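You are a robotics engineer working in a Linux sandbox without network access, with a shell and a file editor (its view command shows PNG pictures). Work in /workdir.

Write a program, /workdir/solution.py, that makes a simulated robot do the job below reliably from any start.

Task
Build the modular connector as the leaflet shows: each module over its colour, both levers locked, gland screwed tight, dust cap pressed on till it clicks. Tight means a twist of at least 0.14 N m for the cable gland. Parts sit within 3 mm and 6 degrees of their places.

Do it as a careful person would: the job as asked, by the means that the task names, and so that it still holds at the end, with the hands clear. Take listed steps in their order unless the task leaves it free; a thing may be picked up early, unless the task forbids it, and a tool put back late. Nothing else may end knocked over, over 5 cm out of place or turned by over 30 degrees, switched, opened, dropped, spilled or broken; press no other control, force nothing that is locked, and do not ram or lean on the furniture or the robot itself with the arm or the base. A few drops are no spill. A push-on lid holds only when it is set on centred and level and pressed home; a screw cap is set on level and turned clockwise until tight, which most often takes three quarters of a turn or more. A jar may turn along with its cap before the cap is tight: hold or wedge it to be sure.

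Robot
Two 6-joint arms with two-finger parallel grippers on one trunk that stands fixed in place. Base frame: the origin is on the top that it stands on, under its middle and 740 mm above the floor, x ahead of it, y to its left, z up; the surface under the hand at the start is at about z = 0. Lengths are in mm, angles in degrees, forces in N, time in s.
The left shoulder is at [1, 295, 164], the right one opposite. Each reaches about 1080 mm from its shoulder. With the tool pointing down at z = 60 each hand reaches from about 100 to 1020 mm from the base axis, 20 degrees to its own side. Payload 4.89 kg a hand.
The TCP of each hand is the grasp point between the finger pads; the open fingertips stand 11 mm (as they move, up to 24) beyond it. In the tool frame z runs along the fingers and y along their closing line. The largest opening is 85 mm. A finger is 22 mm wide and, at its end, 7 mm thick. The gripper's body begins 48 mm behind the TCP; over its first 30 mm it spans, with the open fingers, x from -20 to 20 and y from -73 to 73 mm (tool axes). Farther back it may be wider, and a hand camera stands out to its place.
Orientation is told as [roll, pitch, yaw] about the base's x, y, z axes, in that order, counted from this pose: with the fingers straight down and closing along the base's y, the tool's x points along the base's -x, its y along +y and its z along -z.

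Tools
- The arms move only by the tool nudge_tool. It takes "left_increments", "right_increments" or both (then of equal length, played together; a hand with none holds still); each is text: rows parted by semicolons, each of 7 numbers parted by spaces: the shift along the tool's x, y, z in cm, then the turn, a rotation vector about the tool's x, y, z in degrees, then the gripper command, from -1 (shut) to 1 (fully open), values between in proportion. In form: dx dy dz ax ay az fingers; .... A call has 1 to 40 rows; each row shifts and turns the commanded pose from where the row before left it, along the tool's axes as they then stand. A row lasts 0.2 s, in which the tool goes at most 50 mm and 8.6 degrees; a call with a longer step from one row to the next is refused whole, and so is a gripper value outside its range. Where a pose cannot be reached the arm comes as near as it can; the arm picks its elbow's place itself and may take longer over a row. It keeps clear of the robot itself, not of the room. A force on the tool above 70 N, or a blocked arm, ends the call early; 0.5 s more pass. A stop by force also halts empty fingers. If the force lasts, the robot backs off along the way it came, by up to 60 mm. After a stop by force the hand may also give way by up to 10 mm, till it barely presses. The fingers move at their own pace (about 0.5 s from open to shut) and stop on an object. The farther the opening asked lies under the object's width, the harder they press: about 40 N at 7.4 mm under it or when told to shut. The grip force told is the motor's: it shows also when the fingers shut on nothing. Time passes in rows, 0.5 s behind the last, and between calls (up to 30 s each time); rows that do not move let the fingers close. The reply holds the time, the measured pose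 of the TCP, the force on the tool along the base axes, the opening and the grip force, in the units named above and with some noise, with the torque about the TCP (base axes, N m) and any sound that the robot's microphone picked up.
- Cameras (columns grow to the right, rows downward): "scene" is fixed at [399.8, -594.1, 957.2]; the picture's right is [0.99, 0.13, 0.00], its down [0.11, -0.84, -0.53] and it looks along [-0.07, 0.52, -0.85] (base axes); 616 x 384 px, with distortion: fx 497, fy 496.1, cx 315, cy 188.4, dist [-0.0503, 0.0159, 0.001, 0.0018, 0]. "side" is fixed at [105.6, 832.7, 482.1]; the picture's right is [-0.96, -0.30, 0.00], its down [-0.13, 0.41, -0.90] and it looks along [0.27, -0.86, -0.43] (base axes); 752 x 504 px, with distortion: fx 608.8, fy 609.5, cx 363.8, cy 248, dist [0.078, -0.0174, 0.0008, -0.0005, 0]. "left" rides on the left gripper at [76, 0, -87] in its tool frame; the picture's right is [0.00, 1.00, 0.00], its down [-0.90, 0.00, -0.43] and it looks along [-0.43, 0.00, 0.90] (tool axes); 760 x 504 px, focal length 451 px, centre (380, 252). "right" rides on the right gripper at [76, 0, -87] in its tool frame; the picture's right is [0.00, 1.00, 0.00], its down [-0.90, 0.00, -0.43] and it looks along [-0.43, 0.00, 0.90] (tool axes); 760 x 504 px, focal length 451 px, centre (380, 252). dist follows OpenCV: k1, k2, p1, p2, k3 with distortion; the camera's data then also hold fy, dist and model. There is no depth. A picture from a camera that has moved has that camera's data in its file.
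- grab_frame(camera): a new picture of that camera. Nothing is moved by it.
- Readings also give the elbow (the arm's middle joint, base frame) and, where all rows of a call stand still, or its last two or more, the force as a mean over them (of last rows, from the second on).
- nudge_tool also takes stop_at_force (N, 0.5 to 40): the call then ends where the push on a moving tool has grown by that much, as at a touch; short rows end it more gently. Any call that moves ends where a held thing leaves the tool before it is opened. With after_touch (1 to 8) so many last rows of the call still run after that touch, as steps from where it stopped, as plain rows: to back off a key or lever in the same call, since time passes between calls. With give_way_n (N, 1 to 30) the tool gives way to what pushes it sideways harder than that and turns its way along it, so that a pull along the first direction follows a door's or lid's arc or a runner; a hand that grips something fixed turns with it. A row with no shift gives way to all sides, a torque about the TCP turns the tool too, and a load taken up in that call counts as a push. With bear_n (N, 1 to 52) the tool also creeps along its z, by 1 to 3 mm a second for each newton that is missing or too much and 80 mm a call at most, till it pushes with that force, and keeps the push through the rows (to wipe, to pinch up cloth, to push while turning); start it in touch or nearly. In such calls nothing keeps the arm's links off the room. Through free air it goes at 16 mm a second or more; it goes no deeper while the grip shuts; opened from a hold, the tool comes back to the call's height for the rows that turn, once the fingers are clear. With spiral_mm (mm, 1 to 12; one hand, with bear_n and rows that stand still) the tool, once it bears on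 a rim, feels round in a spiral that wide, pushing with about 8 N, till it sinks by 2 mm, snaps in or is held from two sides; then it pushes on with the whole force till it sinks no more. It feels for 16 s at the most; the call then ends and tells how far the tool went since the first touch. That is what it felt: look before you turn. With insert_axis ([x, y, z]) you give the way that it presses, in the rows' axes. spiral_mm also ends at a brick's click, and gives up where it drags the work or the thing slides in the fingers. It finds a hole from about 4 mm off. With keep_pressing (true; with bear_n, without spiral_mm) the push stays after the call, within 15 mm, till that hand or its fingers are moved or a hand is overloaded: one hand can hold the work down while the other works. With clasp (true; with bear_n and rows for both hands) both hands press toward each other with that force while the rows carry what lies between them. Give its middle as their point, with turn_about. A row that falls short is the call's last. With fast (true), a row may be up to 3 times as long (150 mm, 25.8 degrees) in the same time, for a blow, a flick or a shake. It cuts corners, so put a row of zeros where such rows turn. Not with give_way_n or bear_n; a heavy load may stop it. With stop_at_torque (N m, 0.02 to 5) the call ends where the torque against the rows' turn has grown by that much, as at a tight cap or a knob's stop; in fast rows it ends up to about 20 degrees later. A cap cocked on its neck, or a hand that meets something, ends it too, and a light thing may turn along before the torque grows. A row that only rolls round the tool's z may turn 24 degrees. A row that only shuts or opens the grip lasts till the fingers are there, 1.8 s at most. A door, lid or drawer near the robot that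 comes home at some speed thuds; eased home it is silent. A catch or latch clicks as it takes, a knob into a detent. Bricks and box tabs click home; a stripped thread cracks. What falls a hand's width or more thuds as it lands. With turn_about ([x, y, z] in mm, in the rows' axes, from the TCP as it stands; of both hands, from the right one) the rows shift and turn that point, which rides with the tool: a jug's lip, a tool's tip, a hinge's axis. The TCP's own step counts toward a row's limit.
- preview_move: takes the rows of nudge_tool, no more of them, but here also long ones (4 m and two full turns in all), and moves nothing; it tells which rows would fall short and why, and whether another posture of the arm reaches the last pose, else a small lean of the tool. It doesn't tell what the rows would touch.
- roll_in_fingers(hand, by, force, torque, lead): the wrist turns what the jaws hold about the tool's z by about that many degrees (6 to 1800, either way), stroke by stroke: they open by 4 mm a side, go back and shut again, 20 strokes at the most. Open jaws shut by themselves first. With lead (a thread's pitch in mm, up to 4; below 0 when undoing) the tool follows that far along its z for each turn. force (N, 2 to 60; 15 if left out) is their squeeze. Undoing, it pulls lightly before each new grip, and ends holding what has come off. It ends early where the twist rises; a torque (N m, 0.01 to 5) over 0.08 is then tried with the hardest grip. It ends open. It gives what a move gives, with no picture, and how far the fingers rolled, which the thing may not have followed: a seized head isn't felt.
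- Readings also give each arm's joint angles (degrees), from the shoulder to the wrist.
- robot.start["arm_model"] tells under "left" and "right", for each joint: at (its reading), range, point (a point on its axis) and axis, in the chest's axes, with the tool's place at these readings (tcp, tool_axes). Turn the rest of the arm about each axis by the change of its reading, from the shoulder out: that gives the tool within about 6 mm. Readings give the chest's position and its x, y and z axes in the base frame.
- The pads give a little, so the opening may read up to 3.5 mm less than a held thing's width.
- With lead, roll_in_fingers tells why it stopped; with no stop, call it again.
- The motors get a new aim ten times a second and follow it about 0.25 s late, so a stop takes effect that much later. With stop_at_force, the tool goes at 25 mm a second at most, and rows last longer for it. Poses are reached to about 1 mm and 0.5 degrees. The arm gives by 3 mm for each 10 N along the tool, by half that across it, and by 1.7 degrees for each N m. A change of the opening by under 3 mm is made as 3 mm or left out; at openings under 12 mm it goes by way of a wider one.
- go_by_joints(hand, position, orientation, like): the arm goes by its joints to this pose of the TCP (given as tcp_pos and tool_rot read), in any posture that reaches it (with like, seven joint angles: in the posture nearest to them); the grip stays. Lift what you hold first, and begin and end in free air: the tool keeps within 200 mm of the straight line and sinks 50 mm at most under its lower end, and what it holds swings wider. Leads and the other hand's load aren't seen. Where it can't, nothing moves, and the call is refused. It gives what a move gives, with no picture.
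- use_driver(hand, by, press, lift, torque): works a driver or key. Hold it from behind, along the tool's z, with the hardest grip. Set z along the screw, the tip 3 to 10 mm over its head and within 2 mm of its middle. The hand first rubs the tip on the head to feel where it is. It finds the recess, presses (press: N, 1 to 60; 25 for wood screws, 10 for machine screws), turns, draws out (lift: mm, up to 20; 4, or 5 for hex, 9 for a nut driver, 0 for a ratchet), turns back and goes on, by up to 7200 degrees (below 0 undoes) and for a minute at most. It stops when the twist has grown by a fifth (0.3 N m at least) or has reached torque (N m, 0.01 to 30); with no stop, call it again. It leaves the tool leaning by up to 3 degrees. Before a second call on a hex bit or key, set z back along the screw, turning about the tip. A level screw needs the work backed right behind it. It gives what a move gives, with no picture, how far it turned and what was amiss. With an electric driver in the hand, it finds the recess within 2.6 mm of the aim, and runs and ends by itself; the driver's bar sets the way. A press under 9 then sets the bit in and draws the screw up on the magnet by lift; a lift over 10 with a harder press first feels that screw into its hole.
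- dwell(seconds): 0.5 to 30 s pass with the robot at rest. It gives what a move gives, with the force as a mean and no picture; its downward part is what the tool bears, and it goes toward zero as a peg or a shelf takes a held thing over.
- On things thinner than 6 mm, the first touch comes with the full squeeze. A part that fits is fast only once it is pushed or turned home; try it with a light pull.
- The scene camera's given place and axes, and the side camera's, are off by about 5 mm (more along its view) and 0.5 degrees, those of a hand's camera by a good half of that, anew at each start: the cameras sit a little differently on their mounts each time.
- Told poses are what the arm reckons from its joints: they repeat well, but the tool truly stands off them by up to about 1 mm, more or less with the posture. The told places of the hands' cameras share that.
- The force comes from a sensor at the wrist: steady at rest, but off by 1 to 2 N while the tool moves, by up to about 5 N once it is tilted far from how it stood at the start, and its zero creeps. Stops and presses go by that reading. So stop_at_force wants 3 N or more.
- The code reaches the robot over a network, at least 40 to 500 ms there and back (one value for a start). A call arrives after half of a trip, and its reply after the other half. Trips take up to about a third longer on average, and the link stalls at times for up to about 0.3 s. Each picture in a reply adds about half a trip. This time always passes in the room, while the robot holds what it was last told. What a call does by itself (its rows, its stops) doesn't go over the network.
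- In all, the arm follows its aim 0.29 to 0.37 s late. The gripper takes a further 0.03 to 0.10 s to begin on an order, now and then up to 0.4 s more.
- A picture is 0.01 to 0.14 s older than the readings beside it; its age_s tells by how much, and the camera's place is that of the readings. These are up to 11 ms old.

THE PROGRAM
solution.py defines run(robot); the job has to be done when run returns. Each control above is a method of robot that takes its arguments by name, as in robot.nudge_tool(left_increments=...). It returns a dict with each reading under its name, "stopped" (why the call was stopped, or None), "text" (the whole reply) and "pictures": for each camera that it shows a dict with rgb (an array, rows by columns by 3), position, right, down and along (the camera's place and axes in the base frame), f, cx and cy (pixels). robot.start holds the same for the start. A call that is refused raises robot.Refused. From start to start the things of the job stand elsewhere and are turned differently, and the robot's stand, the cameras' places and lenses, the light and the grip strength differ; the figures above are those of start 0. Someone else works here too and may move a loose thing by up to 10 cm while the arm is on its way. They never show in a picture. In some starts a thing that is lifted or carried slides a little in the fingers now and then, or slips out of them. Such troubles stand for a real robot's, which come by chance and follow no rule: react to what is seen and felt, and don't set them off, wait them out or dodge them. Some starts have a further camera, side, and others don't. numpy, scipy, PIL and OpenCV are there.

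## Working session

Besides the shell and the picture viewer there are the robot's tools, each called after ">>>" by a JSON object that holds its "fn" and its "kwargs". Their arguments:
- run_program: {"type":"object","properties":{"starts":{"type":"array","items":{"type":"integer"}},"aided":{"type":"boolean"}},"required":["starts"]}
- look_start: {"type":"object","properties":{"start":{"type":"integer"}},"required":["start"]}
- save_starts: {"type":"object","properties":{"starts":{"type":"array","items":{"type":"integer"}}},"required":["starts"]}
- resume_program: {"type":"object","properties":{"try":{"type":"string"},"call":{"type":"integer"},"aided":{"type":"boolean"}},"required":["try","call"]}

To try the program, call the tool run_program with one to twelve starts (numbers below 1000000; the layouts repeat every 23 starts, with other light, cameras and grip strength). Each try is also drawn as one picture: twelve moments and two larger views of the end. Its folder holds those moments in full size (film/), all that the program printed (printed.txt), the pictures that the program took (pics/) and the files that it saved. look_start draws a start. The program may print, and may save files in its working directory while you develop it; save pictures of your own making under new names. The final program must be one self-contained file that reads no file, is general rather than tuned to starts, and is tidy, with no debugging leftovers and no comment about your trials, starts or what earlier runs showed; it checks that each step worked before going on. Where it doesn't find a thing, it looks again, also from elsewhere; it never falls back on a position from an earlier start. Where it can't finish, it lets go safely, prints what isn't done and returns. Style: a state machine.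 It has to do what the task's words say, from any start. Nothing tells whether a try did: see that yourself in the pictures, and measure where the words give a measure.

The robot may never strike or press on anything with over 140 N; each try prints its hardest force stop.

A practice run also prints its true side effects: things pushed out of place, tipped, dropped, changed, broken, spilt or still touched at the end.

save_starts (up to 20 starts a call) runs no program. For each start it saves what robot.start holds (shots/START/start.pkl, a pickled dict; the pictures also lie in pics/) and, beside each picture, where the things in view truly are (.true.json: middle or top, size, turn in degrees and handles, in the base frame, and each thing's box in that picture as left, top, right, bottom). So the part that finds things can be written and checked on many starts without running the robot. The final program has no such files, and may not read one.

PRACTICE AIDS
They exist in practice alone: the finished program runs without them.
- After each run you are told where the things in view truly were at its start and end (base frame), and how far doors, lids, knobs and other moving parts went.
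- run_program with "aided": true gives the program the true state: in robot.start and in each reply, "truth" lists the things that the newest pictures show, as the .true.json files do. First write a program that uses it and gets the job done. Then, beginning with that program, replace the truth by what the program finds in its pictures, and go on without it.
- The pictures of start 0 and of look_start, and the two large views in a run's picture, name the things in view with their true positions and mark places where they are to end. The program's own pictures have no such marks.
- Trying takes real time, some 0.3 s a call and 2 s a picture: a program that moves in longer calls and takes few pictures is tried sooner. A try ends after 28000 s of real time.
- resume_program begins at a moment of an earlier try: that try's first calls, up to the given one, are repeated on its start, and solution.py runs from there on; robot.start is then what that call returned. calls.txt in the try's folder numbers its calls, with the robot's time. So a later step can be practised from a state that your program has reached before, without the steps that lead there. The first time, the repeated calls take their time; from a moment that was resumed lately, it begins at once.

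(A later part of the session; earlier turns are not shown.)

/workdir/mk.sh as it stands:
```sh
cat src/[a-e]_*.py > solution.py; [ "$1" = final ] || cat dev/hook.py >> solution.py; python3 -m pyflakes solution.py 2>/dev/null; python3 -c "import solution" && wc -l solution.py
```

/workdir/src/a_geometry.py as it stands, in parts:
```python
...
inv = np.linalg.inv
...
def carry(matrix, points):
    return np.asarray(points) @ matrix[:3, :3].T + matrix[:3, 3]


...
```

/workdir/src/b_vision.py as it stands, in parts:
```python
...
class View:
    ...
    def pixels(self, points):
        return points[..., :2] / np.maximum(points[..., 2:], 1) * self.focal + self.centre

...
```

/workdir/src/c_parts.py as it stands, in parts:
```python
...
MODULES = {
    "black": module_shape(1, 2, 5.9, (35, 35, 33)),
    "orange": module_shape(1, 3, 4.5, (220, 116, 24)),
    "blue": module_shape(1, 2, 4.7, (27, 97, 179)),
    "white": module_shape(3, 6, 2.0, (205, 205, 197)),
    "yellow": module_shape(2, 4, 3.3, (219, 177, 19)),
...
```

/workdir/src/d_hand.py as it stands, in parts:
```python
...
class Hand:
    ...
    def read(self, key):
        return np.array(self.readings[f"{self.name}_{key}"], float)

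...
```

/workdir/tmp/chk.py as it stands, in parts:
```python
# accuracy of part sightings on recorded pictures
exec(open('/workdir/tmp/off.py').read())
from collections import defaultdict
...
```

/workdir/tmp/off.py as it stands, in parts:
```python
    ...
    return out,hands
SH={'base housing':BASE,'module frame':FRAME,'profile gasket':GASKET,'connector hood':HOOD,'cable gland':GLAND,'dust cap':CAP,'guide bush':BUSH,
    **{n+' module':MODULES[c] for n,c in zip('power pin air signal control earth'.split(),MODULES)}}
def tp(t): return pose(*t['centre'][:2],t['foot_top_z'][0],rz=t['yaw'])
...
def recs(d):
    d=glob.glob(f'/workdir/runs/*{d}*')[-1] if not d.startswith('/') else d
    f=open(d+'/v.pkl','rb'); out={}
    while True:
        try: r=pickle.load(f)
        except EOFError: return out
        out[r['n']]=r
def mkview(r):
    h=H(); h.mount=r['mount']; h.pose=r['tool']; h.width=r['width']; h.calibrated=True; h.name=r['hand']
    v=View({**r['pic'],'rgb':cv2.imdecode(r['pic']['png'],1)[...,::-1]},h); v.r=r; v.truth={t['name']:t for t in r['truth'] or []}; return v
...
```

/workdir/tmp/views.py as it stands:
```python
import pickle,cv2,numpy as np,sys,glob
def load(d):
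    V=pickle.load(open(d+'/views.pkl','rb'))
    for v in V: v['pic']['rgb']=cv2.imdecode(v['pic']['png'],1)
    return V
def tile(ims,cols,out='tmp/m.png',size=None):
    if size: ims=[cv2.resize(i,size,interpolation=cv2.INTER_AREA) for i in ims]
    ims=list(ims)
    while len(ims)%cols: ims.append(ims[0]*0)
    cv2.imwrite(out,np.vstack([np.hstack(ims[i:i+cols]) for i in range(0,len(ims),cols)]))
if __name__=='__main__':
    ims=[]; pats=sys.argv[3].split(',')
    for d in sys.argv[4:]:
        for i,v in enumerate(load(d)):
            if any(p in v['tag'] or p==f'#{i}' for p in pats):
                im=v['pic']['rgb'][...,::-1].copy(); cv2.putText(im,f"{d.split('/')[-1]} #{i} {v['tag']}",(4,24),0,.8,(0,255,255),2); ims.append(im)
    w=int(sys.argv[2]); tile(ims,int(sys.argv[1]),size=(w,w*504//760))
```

```bash
cd /workdir && grep -h "LIES\|fail" runs/036*/log.txt | awk '{$1="";print}' | sort | tr '\n' ';' | sed 's/\.0//g; s/ module//g'; cat > tmp/t2.py <<'EOF'
exec(open('/workdir/tmp/off.py').read())
NM={'gasket':'profile gasket','hood':'connector hood',**{c+' module':n+' module' for n,c in zip('power pin air signal control earth'.split(),MODULES)}}
ims=[]
for d in sorted(glob.glob('/workdir/runs/036*')):
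    for n,r in recs(d).items():
        if r['tag'].startswith('close') and any(k in r['tag'] for k in sys.argv[1].split(',')):
            v=mkview(r); nm=r['tag'][6:]; t=v.truth.get(NM.get(nm,nm))
            if not t or t['tilt']<5: continue
            c=v.pixels(carry(inv(v.camera),t['centre'])); im=cv2.getRectSubPix(v.image[...,::-1].clip(0,255).astype(np.uint8),(190,160),tuple(map(float,c)))
            cv2.putText(im,f"{d[-2:]} {n} t{t['tilt']}",(2,12),0,.4,(0,255,255),1); ims.append(im)
tile(ims[:54],9,size=(190,160))
EOF
python3 tmp/t2.py module
```

```text
 black [199, -159, 8] -158 88; black [335, -202, 8] 4 88; black [421, -225, 8] -115 88; black [465, -95, 8] -98 88; blue [161, -179, 8] -133 88; blue [387, -254, 18] -64 180; blue [451, -371, 18] -92 180; blue [484, -223, 18] -15 0; cable gland [212, 332, 23] -59 0; cable gland [227, 380, 23] -121 0; cable gland [240, 374, 23] -66 0; cable gland [375, 336, 15] 133 93; dust cap [433, -44, 7] 26 180; dust cap [502, -46, 7] -96 0; dust cap [547, -26, 7] -124 180; dust cap [587, -285, 12] 179 90; gasket [238, 133, 11] 22 0; gasket [319, 92, 11] 7 0; gasket [333, 151, 3] -4 180; green [136, -194, 8] 129 88; green [190, -260, 18] -91 180; green [305, -282, 8] 146 88; green [348, -242, 18] -120 180; guide bush [353, -164, 6] 59 90; guide bush [374, -191, 6] 0 90; guide bush [436, -97, 6] 60 90; guide pin [428, 200, 5] 106 90; guide pin [437, -108, 6] -9 90; guide pin [496, -91, 6] -174 90; hood [383, 246, 29] -118 0; hood [429, 277, 29] -89 0; hood [453, 286, 29] -95 0; frame [216, 299, 13] -77 0; frame [223, 268, 13] -100 0; frame [331, 241, 13] -109 0; orange [276, -235, 8] -114 88; orange [379, -192, 8] 108 88; orange [424, -165, 8] -17 88; orange [89, -14, 8] 67 88; white [138, -252, 19] -7 84; white [201, -195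, 19] -96 84; white [323, -359, 8] 17 88; white [363, -245, 8] 9 88; yellow [305, -158, 8] 122 88; yellow [351, -328, 8] -44 88; yellow [401, -255, 18] -55 0; yellow [466, -144, 8] -100 88;
```

View /workdir/tmp/m.png

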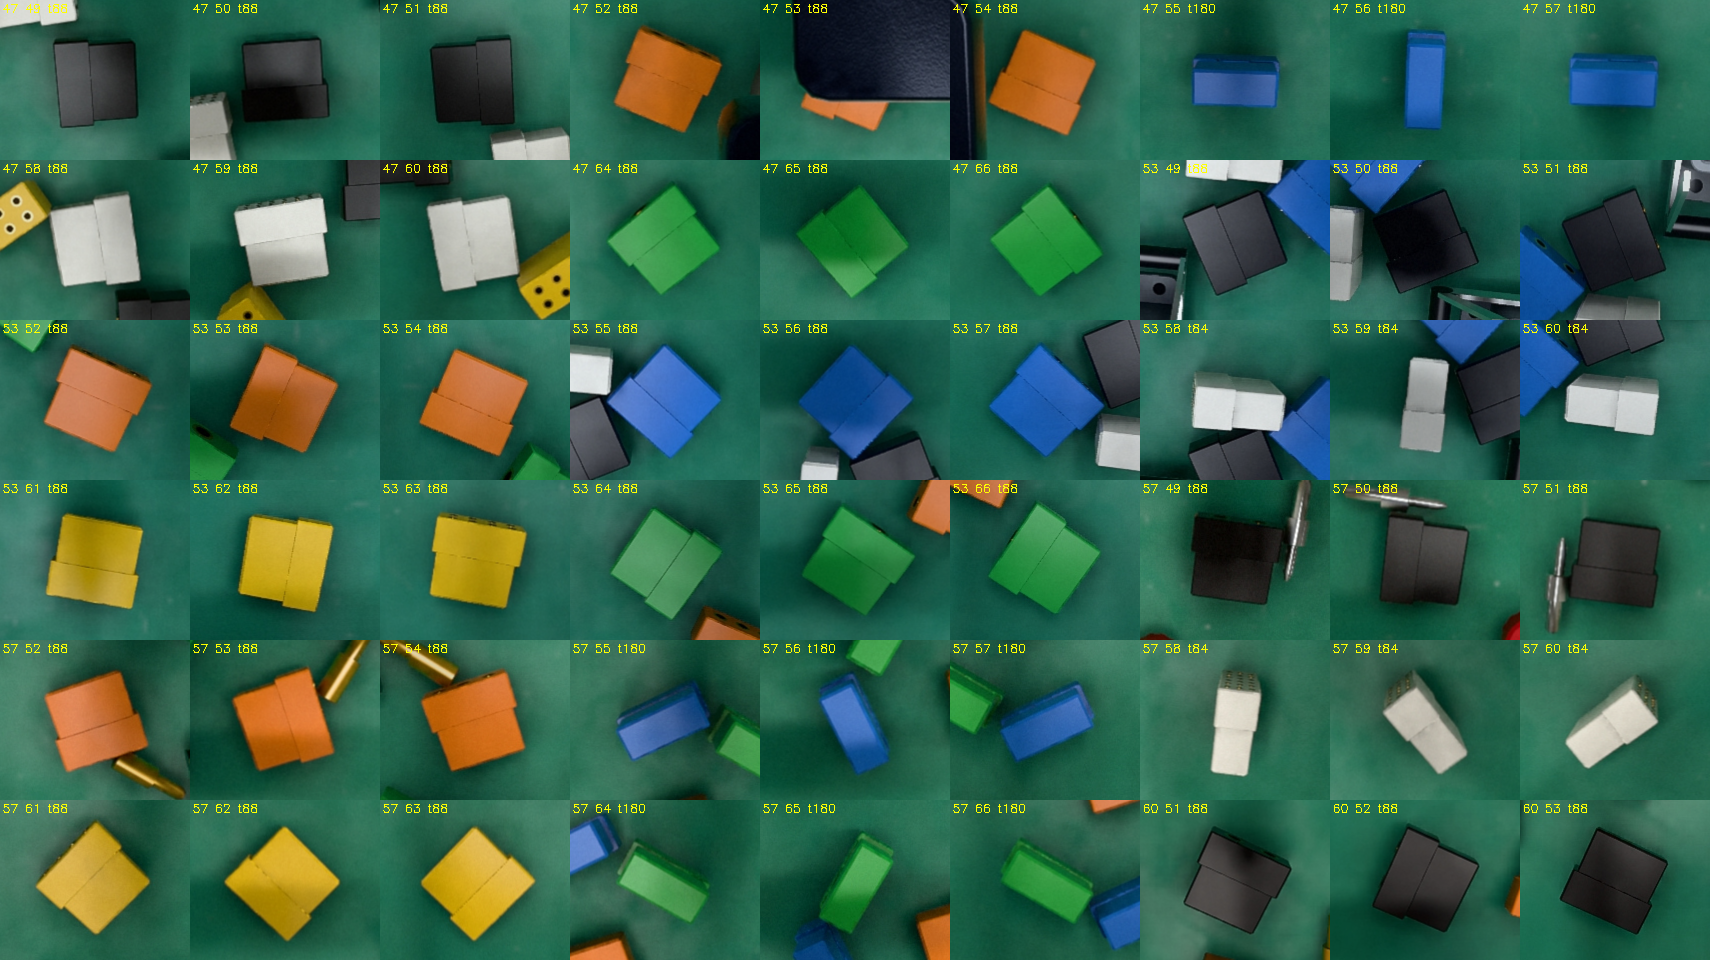

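```bash
cd /workdir && python3 tmp/t2.py pin,bush,gland,cap
```

```text
(no output)
```

View /workdir/tmp/m.png

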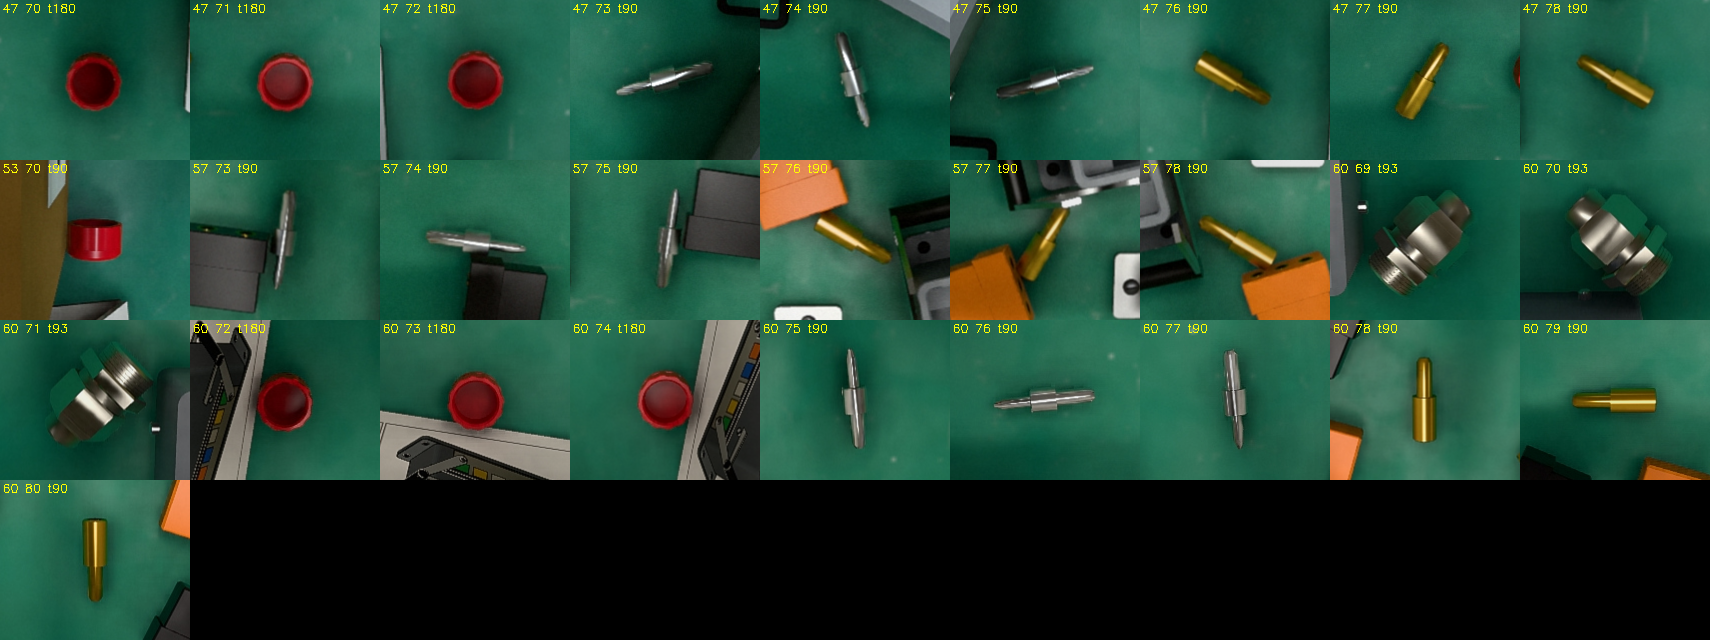

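```bash
cd /workdir && sh mk.sh
```

```text
1313 solution.py
```

>>> {"fn": "run_program", "kwargs": {"starts": [50,62,63,64,65,66,67,68,69,70], "aided": true}}

```text
start 50: the program ran to its end; ended at 765 s after 551 calls; force stops 0; side effects: none; picture: runs/037_start50/film.png
truly, at the start (base frame, mm): base housing middle [248.0, -97.0, 17.0], turned -115.0 degrees; module frame middle [170.0, 220.0, 13.0], turned -91.0 degrees; guide pin middle [375.0, -60.0, 29.0], turned -90.0 degrees; guide bush middle [375.0, -100.0, 25.0], turned -90.0 degrees; power module middle [433.0, -137.0, 18.0], turned -60.0 degrees; pin module middle [377.0, -158.0, 18.0], turned -90.0 degrees; air module middle [380.0, -219.0, 18.0], turned -77.0 degrees; signal module middle [316.0, -302.0, 18.0], turned -105.0 degrees; control module middle [437.0, -183.0, 18.0], turned -86.0 degrees; earth module middle [235.0, -295.0, 18.0], turned -116.0 degrees; profile gasket middle [233.0, 44.0, 11.0], turned 7.0 degrees; connector hood middle [399.0, 284.0, 29.0], turned -64.0 degrees; cable gland middle [299.0, 396.0, 23.0], turned -56.0 degrees; dust cap middle [350.0, 42.0, 7.0], turned -107.0 degrees; leaflet middle [650.0, -29.0, 133.0], turned -106.0 degrees; parts carton middle [695.0, -420.0, 75.0], turned -92.0 degrees
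truly, at the end (base frame, mm): base housing middle [249.0, -108.0, 17.0], turned -114.0 degrees; module frame middle [249.0, -109.0, 37.0], turned -114.0 degrees; guide pin middle [273.0, -55.0, 55.0], turned -114.0 degrees; guide bush middle [225.0, -163.0, 51.0], turned -114.0 degrees; power module middle [266.0, -69.0, 47.0], turned -114.0 degrees; pin module middle [260.0, -85.0, 47.0], turned -114.0 degrees; air module middle [252.0, -101.0, 47.0], turned -114.0 degrees; signal module middle [246.0, -117.0, 47.0], turned -114.0 degrees; control module middle [238.0, -133.0, 47.0], turned -114.0 degrees; earth module middle [231.0, -149.0, 47.0], turned -114.0 degrees; profile gasket middle [249.0, -110.0, 37.0], turned 66.0 degrees; connector hood middle [249.0, -110.0, 69.0], turned -114.0 degrees; cable gland middle [299.0, 396.0, 23.0], turned -56.0 degrees; dust cap middle [350.0, 42.0, 7.0], turned -107.0 degrees; right locking lever middle [214.0, -186.0, 16.0], turned to -0.0 degrees (shut 0.0, open 52.0); left locking lever middle [278.0, -43.0, 48.0], turned to 52.0 degrees (shut 0.0, open 52.0)
truly, parts that move: right locking lever turns from 0 (shut) to 52 (open) degrees: -0 at the start, -0 to -0 on the way, -0 at the end; left locking lever turns from 0 (shut) to 52 (open) degrees: -0 at the start, -0 to 52 on the way, 52 at the end
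Stopped because the fingers met something beside the lever. Not done: cable gland, dust cap, a lever.

start 62: the program did not end by itself; ended at 39394 s after 48223 calls; force stops 0; side effects: none; picture: runs/037_start62/film.png
truly, at the start (base frame, mm): base housing middle [259.0, -25.0, 17.0], turned -79.0 degrees; module frame middle [173.0, 153.0, 13.0], turned -99.0 degrees; guide pin middle [375.0, -60.0, 29.0], turned -90.0 degrees; guide bush middle [375.0, -100.0, 25.0], turned -90.0 degrees; power module middle [386.0, -170.0, 18.0], turned -79.0 degrees; pin module middle [242.0, -194.0, 18.0], turned -75.0 degrees; air module middle [322.0, -222.0, 18.0], turned -102.0 degrees; signal module middle [219.0, -317.0, 18.0], turned -113.0 degrees; control module middle [441.0, -255.0, 18.0], turned -102.0 degrees; earth module middle [181.0, -237.0, 18.0], turned -76.0 degrees; profile gasket middle [306.0, 163.0, 11.0], turned -1.0 degrees; connector hood middle [451.0, 252.0, 29.0], turned -80.0 degrees; cable gland middle [176.0, 362.0, 23.0], turned -77.0 degrees; dust cap middle [337.0, 53.0, 7.0], turned -58.0 degrees; leaflet middle [619.0, 70.0, 133.0], turned -88.0 degrees; parts carton middle [695.0, -420.0, 75.0], turned -92.0 degrees
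truly, at the end (base frame, mm): base housing middle [261.0, -26.0, 17.0], turned -79.0 degrees; module frame middle [262.0, -27.0, 37.0], turned -79.0 degrees; guide pin middle [251.0, 31.0, 55.0], turned -79.0 degrees; guide bush middle [273.0, -85.0, 51.0], turned -79.0 degrees; power module middle [254.0, 16.0, 47.0], turned -79.0 degrees; pin module middle [257.0, -2.0, 47.0], turned -79.0 degrees; air module middle [261.0, -18.0, 47.0], turned -79.0 degrees; signal module middle [264.0, -36.0, 47.0], turned -79.0 degrees; control module middle [267.0, -52.0, 47.0], turned -79.0 degrees; earth module middle [270.0, -70.0, 47.0], turned -79.0 degrees; profile gasket middle [263.0, -27.0, 37.0], turned -79.0 degrees; connector hood middle [263.0, -27.0, 69.0], turned -79.0 degrees; cable gland middle [201.0, 242.0, 23.0], turned -60.0 degrees; dust cap middle [337.0, 53.0, 7.0], turned -58.0 degrees; gasket rest middle [307.0, 163.0, 4.0], turned -1.0 degrees; left locking lever middle [248.0, 44.0, 48.0], turned to 52.0 degrees (shut 0.0, open 52.0)
truly, parts that move: right locking lever turns from 0 (shut) to 52 (open) degrees: -0 at the start, -0 to 52 on the way, 52 at the end; left locking lever turns from 0 (shut) to 52 (open) degrees: -0 at the start, -0 to 52 on the way, 52 at the end

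start 63: the program ran to its end; ended at 948 s after 587 calls; force stops 0; side effects: none; picture: runs/037_start63/film.png
truly, at the start (base frame, mm): base housing middle [248.0, -60.0, 17.0], turned -120.0 degrees; module frame middle [177.0, 290.0, 13.0], turned -76.0 degrees; guide pin middle [375.0, -60.0, 29.0], turned -90.0 degrees; guide bush middle [375.0, -100.0, 25.0], turned -90.0 degrees; power module middle [361.0, -184.0, 18.0], turned -94.0 degrees; pin module middle [255.0, -193.0, 18.0], turned -101.0 degrees; air module middle [424.0, -306.0, 18.0], turned -60.0 degrees; signal module middle [365.0, -304.0, 18.0], turned -104.0 degrees; control module middle [438.0, -231.0, 18.0], turned -123.0 degrees; earth module middle [368.0, -260.0, 18.0], turned -90.0 degrees; profile gasket middle [208.0, 146.0, 11.0], turned 32.0 degrees; connector hood middle [425.0, 263.0, 29.0], turned -74.0 degrees; cable gland middle [380.0, 406.0, 23.0], turned -75.0 degrees; dust cap middle [370.0, 25.0, 7.0], turned -78.0 degrees; parts carton middle [695.0, -420.0, 75.0], turned -92.0 degrees; leaflet middle [636.0, 47.0, 133.0], turned -74.0 degrees
truly, at the end (base frame, mm): base housing middle [250.0, -67.0, 17.0], turned -119.0 degrees; module frame middle [250.0, -68.0, 37.0], turned -119.0 degrees; guide pin middle [279.0, -16.0, 55.0], turned -119.0 degrees; guide bush middle [222.0, -120.0, 51.0], turned -120.0 degrees; power module middle [272.0, -31.0, 47.0], turned -119.0 degrees; pin module middle [263.0, -46.0, 47.0], turned -119.0 degrees; air module middle [255.0, -61.0, 47.0], turned -119.0 degrees; signal module middle [246.0, -76.0, 47.0], turned -119.0 degrees; control module middle [238.0, -91.0, 47.0], turned -119.0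 degrees; earth module middle [229.0, -106.0, 47.0], turned -120.0 degrees; profile gasket middle [251.0, -69.0, 37.0], turned 61.0 degrees; connector hood middle [251.0, -68.0, 69.0], turned -119.0 degrees; cable gland middle [380.0, 406.0, 23.0], turned -75.0 degrees; dust cap middle [370.0, 25.0, 7.0], turned -78.0 degrees; right locking lever middle [209.0, -142.0, 16.0], turned to -0.0 degrees (shut 0.0, open 52.0); left locking lever middle [285.0, -5.0, 48.0], turned to 52.0 degrees (shut 0.0, open 52.0)
truly, parts that move: right locking lever turns from 0 (shut) to 52 (open) degrees: -0 at the start, -0 to -0 on the way, -0 at the end; left locking lever turns from 0 (shut) to 52 (open) degrees: -0 at the start, -0 to 52 on the way, 52 at the end
Stopped because the fingers met something beside the lever. Not done: cable gland, dust cap, a lever.

start 64: the program ran to its end; ended at 571 s after 616 calls; force stops 0; side effects: none; picture: runs/037_start64/film.png
truly, at the start (base frame, mm): base housing middle [245.0, -83.0, 17.0], turned -72.0 degrees; module frame middle [283.0, 269.0, 13.0], turned -81.0 degrees; guide pin middle [375.0, -60.0, 29.0], turned -90.0 degrees; guide bush middle [375.0, -100.0, 25.0], turned -90.0 degrees; power module middle [436.0, -143.0, 18.0], turned -84.0 degrees; pin module middle [379.0, -188.0, 18.0], turned -110.0 degrees; air module middle [484.0, -209.0, 18.0], turned -89.0 degrees; signal module middle [229.0, -353.0, 18.0], turned -76.0 degrees; control module middle [419.0, -286.0, 18.0], turned -83.0 degrees; earth module middle [190.0, -244.0, 18.0], turned -112.0 degrees; profile gasket middle [233.0, 107.0, 11.0], turned 20.0 degrees; connector hood middle [382.0, 239.0, 29.0],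 turned -77.0 degrees; cable gland middle [394.0, 402.0, 23.0], turned -90.0 degrees; dust cap middle [427.0, -72.0, 7.0], turned -78.0 degrees; parts carton middle [695.0, -420.0, 75.0], turned -92.0 degrees; leaflet middle [654.0, -20.0, 133.0], turned -101.0 degrees
truly, at the end (base frame, mm): base housing middle [245.0, -83.0, 17.0], turned -72.0 degrees; module frame middle [245.0, -83.0, 37.0], turned -72.0 degrees; guide pin middle [227.0, -27.0, 55.0], turned -72.0 degrees; guide bush middle [263.0, -139.0, 51.0], turned -72.0 degrees; power module middle [232.0, -42.0, 47.0], turned -72.0 degrees; pin module middle [237.0, -59.0, 47.0], turned -72.0 degrees; air module middle [353.0, -182.0, 8.0], turned -69.0 degrees; signal module middle [229.0, -353.0, 18.0], turned -76.0 degrees; control module middle [419.0, -286.0, 18.0], turned -83.0 degrees; earth module middle [190.0, -244.0, 18.0], turned -112.0 degrees; profile gasket middle [233.0, 107.0, 11.0], turned 20.0 degrees; connector hood middle [382.0, 239.0, 29.0], turned -77.0 degrees; cable gland middle [394.0, 402.0, 23.0], turned -90.0 degrees; dust cap middle [427.0, -72.0, 7.0], turned -78.0 degrees; gasket rest middle [233.0, 107.0, 4.0], turned 20.0 degrees; left locking lever middle [219.0, -2.0, 16.0], turned to -0.0 degrees (shut 0.0, open 52.0)
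truly, parts that move: right locking lever turns from 0 (shut) to 52 (open) degrees: -0 at the start, -0 to -0 on the way, -0 at the end; left locking lever turns from 0 (shut) to 52 (open) degrees: -0 at the start, -0 to -0 on the way, -0 at the end
Stopped because it is nowhere to be seen. Not done: blue module, white module, yellow module, green module, gasket, hood, cable gland, dust cap, a lever, a lever.

start 65: the program ran to its end; ended at 762 s after 566 calls; force stops 0; side effects: none; picture: runs/037_start65/film.png
truly, at the start (base frame, mm): base housing middle [239.0, -61.0, 17.0], turned -60.0 degrees; module frame middle [230.0, 244.0, 13.0], turned -82.0 degrees; guide pin middle [375.0, -60.0, 29.0], turned -90.0 degrees; guide bush middle [375.0, -100.0, 25.0], turned -90.0 degrees; power module middle [455.0, -131.0, 18.0], turned -67.0 degrees; pin module middle [329.0, -181.0, 18.0], turned -69.0 degrees; air module middle [434.0, -271.0, 18.0], turned -125.0 degrees; signal module middle [242.0, -197.0, 18.0], turned -73.0 degrees; control module middle [450.0, -205.0, 18.0], turned -115.0 degrees; earth module middle [271.0, -299.0, 18.0], turned -109.0 degrees; profile gasket middle [249.0, 87.0, 11.0], turned -10.0 degrees; connector hood middle [394.0, 244.0, 29.0], turned -62.0 degrees; cable gland middle [216.0, 378.0, 23.0], turned -73.0 degrees; dust cap middle [383.0, 70.0, 7.0], turned -61.0 degrees; parts carton middle [695.0, -420.0, 75.0], turned -92.0 degrees; leaflet middle [650.0, -2.0, 133.0], turned -85.0 degrees
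truly, at the end (base frame, mm): base housing middle [243.0, -65.0, 17.0], turned -62.0 degrees; module frame middle [244.0, -66.0, 37.0], turned -62.0 degrees; guide pin middle [216.0, -13.0, 55.0], turned -61.0 degrees; guide bush middle [272.0, -118.0, 51.0], turned -62.0 degrees; power module middle [223.0, -28.0, 47.0], turned -62.0 degrees; pin module middle [231.0, -43.0, 47.0], turned -61.0 degrees; air module middle [240.0, -58.0, 47.0], turned -62.0 degrees; signal module middle [248.0, -73.0, 47.0], turned -62.0 degrees; control module middle [256.0, -89.0, 47.0], turned -62.0 degrees; earth module middle [265.0, -104.0, 47.0], turned -61.0 degrees; profile gasket middle [244.0, -66.0, 37.0], turned -62.0 degrees; connector hood middle [244.0, -66.0, 69.0], turned -62.0 degrees; cable gland middle [244.0, -66.0, 112.0], turned 98.0 degrees; dust cap middle [244.0, -66.0, 135.0], turned 95.0 degrees; gasket rest middle [249.0, 87.0, 4.0], turned -10.0 degrees; left locking lever middle [209.0, -2.0, 48.0], turned to 52.0 degrees (shut 0.0, open 52.0)
truly, parts that move: right locking lever turns from 0 (shut) to 52 (open) degrees: -0 at the start, -0 to 52 on the way, 52 at the end; left locking lever turns from 0 (shut) to 52 (open) degrees: -0 at the start, -0 to 52 on the way, 52 at the end
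The connector is built.

start 66: the program ran to its end; ended at 704 s after 514 calls; force stops 0; side effects: none; picture: runs/037_start66/film.png
truly, at the start (base frame, mm): base housing middle [290.0, -68.0, 17.0], turned -74.0 degrees; module frame middle [203.0, 265.0, 13.0], turned -62.0 degrees; guide pin middle [375.0, -60.0, 29.0], turned -90.0 degrees; guide bush middle [375.0, -100.0, 25.0], turned -90.0 degrees; power module middle [428.0, -130.0, 18.0], turned -116.0 degrees; pin module middle [290.0, -187.0, 18.0], turned -104.0 degrees; air module middle [478.0, -201.0, 18.0], turned -94.0 degrees; signal module middle [316.0, -309.0, 18.0], turned -78.0 degrees; control module middle [357.0, -220.0, 18.0], turned -61.0 degrees; earth module middle [353.0, -271.0, 18.0], turned -94.0 degrees; profile gasket middle [264.0, 85.0, 11.0], turned 20.0 degrees; connector hood middle [414.0, 256.0, 29.0], turned -106.0 degrees; cable gland middle [410.0, 372.0, 23.0], turned -118.0 degrees; dust cap middle [390.0, 55.0, 7.0], turned -93.0 degrees; parts carton middle [695.0, -420.0, 75.0], turned -92.0 degrees; leaflet middle [658.0, -22.0, 133.0], turned -84.0 degrees
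truly, at the end (base frame, mm): base housing middle [293.0, -67.0, 17.0], turned -76.0 degrees; module frame middle [293.0, -67.0, 37.0], turned -76.0 degrees; guide pin middle [279.0, -10.0, 55.0], turned -76.0 degrees; guide bush middle [308.0, -124.0, 51.0], turned -76.0 degrees; power module middle [283.0, -25.0, 47.0], turned -76.0 degrees; pin module middle [287.0, -42.0, 47.0], turned -76.0 degrees; air module middle [292.0, -59.0, 47.0], turned -76.0 degrees; signal module middle [295.0, -75.0, 47.0], turned -76.0 degrees; control module middle [300.0, -93.0, 47.0], turned -76.0 degrees; earth module middle [303.0, -109.0, 47.0], turned -76.0 degrees; profile gasket middle [294.0, -68.0, 37.0], turned 104.0 degrees; connector hood middle [294.0, -68.0, 69.0], turned -76.0 degrees; cable gland middle [294.0, -68.0, 112.0], turned 46.0 degrees; dust cap middle [294.0, -68.0, 135.0], turned 68.0 degrees; gasket rest middle [264.0, 85.0, 4.0], turned 20.0 degrees; left locking lever middle [275.0, 3.0, 48.0], turned to 52.0 degrees (shut 0.0, open 52.0)
truly, parts that move: right locking lever turns from 0 (shut) to 52 (open) degrees: -0 at the start, -0 to 52 on the way, 52 at the end; left locking lever turns from 0 (shut) to 52 (open) degrees: -0 at the start, -0 to 52 on the way, 52 at the end
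The connector is built.

start 67: the program ran to its end; ended at 864 s after 581 calls; force stops 0; side effects: none; picture: runs/037_start67/film.png
truly, at the start (base frame, mm): base housing middle [282.0, -77.0, 17.0], turned -77.0 degrees; module frame middle [247.0, 300.0, 13.0], turned -94.0 degrees; guide pin middle [375.0, -60.0, 29.0], turned -90.0 degrees; guide bush middle [375.0, -100.0, 25.0], turned -90.0 degrees; power module middle [462.0, -92.0, 18.0], turned -90.0 degrees; pin module middle [184.0, -133.0, 18.0], turned -62.0 degrees; air module middle [436.0, -294.0, 18.0], turned -70.0 degrees; signal module middle [437.0, -181.0, 18.0], turned -99.0 degrees; control module middle [338.0, -311.0, 18.0], turned -54.0 degrees; earth module middle [363.0, -181.0, 18.0], turned -118.0 degrees; profile gasket middle [392.0, 114.0, 11.0], turned 36.0 degrees; connector hood middle [420.0, 272.0, 29.0], turned -76.0 degrees; cable gland middle [309.0, 263.0, 23.0], turned -95.0 degrees; dust cap middle [281.0, 116.0, 7.0], turned -60.0 degrees; parts carton middle [695.0, -420.0, 75.0], turned -92.0 degrees; leaflet middle [653.0, -8.0, 133.0], turned -90.0 degrees
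truly, at the end (base frame, mm): base housing middle [287.0, -79.0, 17.0], turned -78.0 degrees; module frame middle [287.0, -79.0, 37.0], turned -78.0 degrees; guide pin middle [275.0, -21.0, 55.0], turned -78.0 degrees; guide bush middle [299.0, -137.0, 51.0], turned -78.0 degrees; power module middle [279.0, -37.0, 47.0], turned -78.0 degrees; pin module middle [282.0, -54.0, 47.0], turned -78.0 degrees; air module middle [286.0, -71.0, 47.0], turned -78.0 degrees; signal module middle [289.0, -88.0, 47.0], turned -78.0 degrees; control module middle [293.0, -105.0, 47.0], turned -78.0 degrees; earth module middle [297.0, -122.0, 47.0], turned -79.0 degrees; profile gasket middle [288.0, -79.0, 37.0], turned 102.0 degrees; connector hood middle [288.0, -80.0, 69.0], turned -78.0 degrees; cable gland middle [288.0, -80.0, 112.0], turned 63.0 degrees; dust cap middle [288.0, -80.0, 135.0], turned 98.0 degrees; gasket rest middle [392.0, 114.0, 4.0], turned 36.0 degrees; left locking lever middle [272.0, -9.0, 48.0], turned to 52.0 degrees (shut 0.0, open 52.0)
truly, parts that move: right locking lever turns from 0 (shut) to 52 (open) degrees: -0 at the start, -0 to 52 on the way, 52 at the end; left locking lever turns from 0 (shut) to 52 (open) degrees: -0 at the start, -0 to 52 on the way, 52 at the end
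The connector is built.

start 68: the program ran to its end; ended at 1055 s after 592 calls; force stops 0; side effects: none; picture: runs/037_start68/film.png
truly, at the start (base frame, mm): base housing middle [256.0, -25.0, 17.0], turned -87.0 degrees; module frame middle [191.0, 231.0, 13.0], turned -125.0 degrees; guide pin middle [375.0, -60.0, 29.0], turned -90.0 degrees; guide bush middle [375.0, -100.0, 25.0], turned -90.0 degrees; power module middle [321.0, -145.0, 18.0], turned -64.0 degrees; pin module middle [305.0, -208.0, 18.0], turned -59.0 degrees; air module middle [369.0, -350.0, 18.0], turned -126.0 degrees; signal module middle [220.0, -329.0, 18.0], turned -69.0 degrees; control module middle [390.0, -281.0, 18.0], turned -102.0 degrees; earth module middle [220.0, -187.0, 18.0], turned -129.0 degrees; profile gasket middle [383.0, 132.0, 11.0], turned 2.0 degrees; connector hood middle [391.0, 267.0, 29.0], turned -82.0 degrees; cable gland middle [358.0, 376.0, 23.0], turned -92.0 degrees; dust cap middle [318.0, 35.0, 7.0], turned -55.0 degrees; parts carton middle [695.0, -420.0, 75.0], turned -92.0 degrees; leaflet middle [655.0, -6.0, 133.0], turned -111.0 degrees
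truly, at the end (base frame, mm): base housing middle [256.0, -25.0, 17.0], turned -86.0 degrees; module frame middle [256.0, -26.0, 37.0], turned -87.0 degrees; guide pin middle [252.0, 33.0, 55.0], turned -86.0 degrees; guide bush middle [260.0, -85.0, 51.0], turned -87.0 degrees; power module middle [253.0, 18.0, 47.0], turned -86.0 degrees; pin module middle [254.0, 0.0, 47.0], turned -86.0 degrees; air module middle [255.0, -17.0, 47.0], turned -87.0 degrees; signal module middle [256.0, -35.0, 47.0], turned -87.0 degrees; control module middle [257.0, -52.0, 47.0], turned -86.0 degrees; earth module middle [259.0, -69.0, 47.0], turned -86.0 degrees; profile gasket middle [441.0, 80.0, 8.0], turned -87.0 degrees; connector hood middle [390.0, 267.0, 29.0], turned -83.0 degrees; cable gland middle [358.0, 376.0, 23.0], turned -92.0 degrees; dust cap middle [318.0, 35.0, 7.0], turned -55.0 degrees; gasket rest middle [383.0, 131.0, 4.0], turned 2.0 degrees; left locking lever middle [250.0, 60.0, 16.0], turned to -0.0 degrees (shut 0.0, open 52.0)
truly, parts that move: right locking lever turns from 0 (shut) to 52 (open) degrees: -0 at the start, -0 to -0 on the way, -0 at the end; left locking lever turns from 0 (shut) to 52 (open) degrees: -0 at the start, -0 to -0 on the way, -0 at the end
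Stopped because no hand can get at it. Not done: gasket, hood, cable gland, dust cap, a lever, a lever.

start 69: the program ran to its end; ended at 892 s after 1004 calls; force stops 0; side effects: none; picture: runs/037_start69/film.png
truly, at the start (base frame, mm): base housing middle [238.0, -80.0, 17.0], turned -64.0 degrees; module frame middle [275.0, 238.0, 13.0], turned -96.0 degrees; guide pin middle [375.0, -60.0, 29.0], turned -90.0 degrees; guide bush middle [375.0, -100.0, 25.0], turned -90.0 degrees; power module middle [381.0, -190.0, 18.0], turned -110.0 degrees; pin module middle [240.0, -255.0, 18.0], turned -104.0 degrees; air module middle [242.0, -341.0, 18.0], turned -83.0 degrees; signal module middle [177.0, -339.0, 18.0], turned -58.0 degrees; control module middle [306.0, -308.0, 18.0], turned -86.0 degrees; earth module middle [355.0, -244.0, 18.0], turned -89.0 degrees; profile gasket middle [304.0, 118.0, 11.0], turned -10.0 degrees; connector hood middle [421.0, 249.0, 29.0], turned -68.0 degrees; cable gland middle [258.0, 354.0, 23.0], turned -65.0 degrees; dust cap middle [336.0, 26.0, 7.0], turned -87.0 degrees; leaflet middle [641.0, -18.0, 133.0], turned -103.0 degrees; parts carton middle [695.0, -420.0, 75.0], turned -92.0 degrees
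truly, at the end (base frame, mm): base housing middle [239.0, -80.0, 17.0], turned -64.0 degrees; module frame middle [239.0, -81.0, 37.0], turned -64.0 degrees; guide pin middle [213.0, -28.0, 55.0], turned -63.0 degrees; guide bush middle [265.0, -133.0, 51.0], turned -64.0 degrees; power module middle [220.0, -42.0, 47.0], turned -64.0 degrees; pin module middle [228.0, -57.0, 47.0], turned -64.0 degrees; air module middle [236.0, -73.0, 47.0], turned -64.0 degrees; signal module middle [243.0, -89.0, 47.0], turned -64.0 degrees; control module middle [251.0, -104.0, 47.0], turned -64.0 degrees; earth module middle [258.0, -120.0, 47.0], turned -64.0 degrees; profile gasket middle [239.0, -81.0, 37.0], turned -64.0 degrees; connector hood middle [240.0, -80.0, 69.0], turned -64.0 degrees; cable gland middle [245.0, 545.0, 15.0], turned 84.0 degrees; dust cap middle [336.0, 26.0, 7.0], turned -87.0 degrees; gasket rest middle [304.0, 118.0, 4.0], turned -10.0 degrees; left locking lever middle [207.0, -16.0, 48.0], turned to 52.0 degrees (shut 0.0, open 52.0)
truly, parts that move: right locking lever turns from 0 (shut) to 52 (open) degrees: -0 at the start, -0 to 52 on the way, 52 at the end; left locking lever turns from 0 (shut) to 52 (open) degrees: -0 at the start, -0 to 52 on the way, 52 at the end
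Stopped because it is nowhere to be seen. Not done: cable gland, dust cap.

start 70: the program ran to its end; ended at 964 s after 582 calls; force stops 0; side effects: none; picture: runs/037_start70/film.png
truly, at the start (base frame, mm): base housing middle [254.0, -72.0, 17.0], turned -76.0 degrees; module frame middle [228.0, 260.0, 13.0], turned -105.0 degrees; guide pin middle [375.0, -60.0, 29.0], turned -90.0 degrees; guide bush middle [375.0, -100.0, 25.0], turned -90.0 degrees; power module middle [408.0, -172.0, 18.0], turned -62.0 degrees; pin module middle [164.0, -135.0, 18.0], turned -107.0 degrees; air module middle [370.0, -346.0, 18.0], turned -98.0 degrees; signal module middle [237.0, -258.0, 18.0], turned -100.0 degrees; control module middle [401.0, -250.0, 18.0], turned -81.0 degrees; earth module middle [273.0, -195.0, 18.0], turned -61.0 degrees; profile gasket middle [333.0, 107.0, 11.0], turned 0.0 degrees; connector hood middle [391.0, 249.0, 29.0], turned -104.0 degrees; cable gland middle [227.0, 380.0, 23.0], turned -121.0 degrees; dust cap middle [428.0, -47.0, 7.0], turned -63.0 degrees; parts carton middle [695.0, -420.0, 75.0], turned -92.0 degrees; leaflet middle [633.0, 17.0, 133.0], turned -76.0 degrees
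truly, at the end (base frame, mm): base housing middle [258.0, -74.0, 17.0], turned -76.0 degrees; module frame middle [259.0, -74.0, 37.0], turned -76.0 degrees; guide pin middle [245.0, -16.0, 55.0], turned -76.0 degrees; guide bush middle [273.0, -131.0, 51.0], turned -76.0 degrees; power module middle [248.0, -32.0, 47.0], turned -76.0 degrees; pin module middle [253.0, -49.0, 47.0], turned -76.0 degrees; air module middle [257.0, -65.0, 47.0], turned -76.0 degrees; signal module middle [261.0, -82.0, 47.0], turned -77.0 degrees; control module middle [265.0, -99.0, 47.0], turned -76.0 degrees; earth module middle [269.0, -116.0, 47.0], turned -76.0 degrees; profile gasket middle [259.0, -74.0, 37.0], turned -77.0 degrees; connector hood middle [259.0, -74.0, 69.0], turned -77.0 degrees; cable gland middle [259.0, -74.0, 112.0], turned 36.0 degrees; dust cap middle [259.0, -74.0, 135.0], turned 92.0 degrees; gasket rest middle [333.0, 107.0, 4.0], turned 0.0 degrees; left locking lever middle [241.0, -4.0, 48.0], turned to 52.0 degrees (shut 0.0, open 52.0)
truly, parts that move: right locking lever turns from 0 (shut) to 52 (open) degrees: -0 at the start, -0 to 52 on the way, 52 at the end; left locking lever turns from 0 (shut) to 52 (open) degrees: -0 at the start, -0 to 52 on the way, 52 at the end
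The connector is built.
```

```bash
cd /workdir; python3 tmp/sm.py 037 | cut -c1-600
```

```text
037_start50 #19 insert:module  base[-1,-2,0]; #78 lock_lever:hoo base[1,2,0]; #81 lock_lever:hoo base[0,-3,0]; #82 lock_lever:hoo base[0,-2,0]; #83 lock_lever:hoo base[0,-2,1]; #85 lock_lever:hoo base[1,-3,0]; lock_lever:hood Setback('the fingers met something beside the lever'); lock_lever:hood Setback('the fingers met something beside the lever'); lock_lever:hood Setback('the fingers met something beside the lever'); lock_lever:hood Setback('the fingers met something beside the lever'); lock_lever:hood Setback('the fingers met something beside the lever'); lock_lever:hood Setback('the finger
037_start62 #78 lock_lever:hoo base[2,-1,0]; fetch:cable gland x845; slide gasket 3.2
037_start63 #90 lock_lever:hoo base[1,-2,0]; #91 lock_lever:hoo base[1,-2,0]; #93 lock_lever:hoo base[0,-2,1]; grasp:gasket x2; slide blue module 2.0; slide yellow module 5.1; aim:gasket Setback('it slipped out of the fingers'); lock_lever:hood Setback('the fingers met something beside the lever'); lock_lever:hood Setback('the fingers met something beside the lever'); lock_lever:hood Setback('the fingers met something beside the lever'); lock_lever:hood Setback('the fingers met something beside the lever'); lock_lever:hood Setback('the fingers met something beside the lever'); lock_lever:hood 
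037_start64 grasp:blue module x4; aim:blue module Setback('it slipped out of the fingers'); locate:blue module Setback('it is nowhere to be seen'); locate:blue module Setback('it is nowhere to be seen'); grasp:blue module Setback('the fingers missed it'); grasp:blue module Setback('the fingers missed it'); locate:blue module Setback('it is nowhere to be seen'); locate:blue module Setback('it is nowhere to be seen')
037_start65 #19 insert:module  base[0,-4,-1]; #81 lock_lever:hoo base[2,0,0]; #88 verify:cable g base[2,0,-1]; fetch:cable gland x1
037_start66 #49 insert:blue mo base[0,2,-1]; #83 lock_lever:hoo base[2,-1,-1]
037_start67 #86 lock_lever:hoo base[2,2,0]; #95 lock_lever:hoo base[1,-2,0]; #100 verify:cable g base[2,-2,-1]; fetch:green module x1; grasp:gasket x2
037_start68 fetch:gasket x8; fetch:gasket Setback('no hand can get at it'); fetch:gasket Setback('no hand can get at it'); fetch:gasket Setback('no hand can get at it'); fetch:gasket Setback('no hand can get at it'); fetch:gasket Setback('no hand can get at it'); fetch:gasket Setback('no hand can get at it'); fetch:gasket Setback('no hand can get at it')
037_start69 fetch:white module x1; grasp:hood x3; fetch:cable gland x2; fetch:cable gland Setback('it slipped out of the fingers'); locate:cable gland Setback('it is nowhere to be seen'); locate:cable gland Setback('it is nowhere to be seen'); locate:cable gland Setback('it is nowhere to be seen'); locate:cable gland Setback('it is nowhere to be seen'); locate:cable gland Setback('it is nowhere to be seen'); locate:cable gland Setback('it is nowhere to be seen')
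037_start70 #76 lock_lever:hoo base[2,1,0]; #85 verify:cable g base[2,-2,0]; fetch:cable gland x1; grasp:dust cap x4; slide hood 1.7; grasp:dust cap Setback('the fingers missed it')
```

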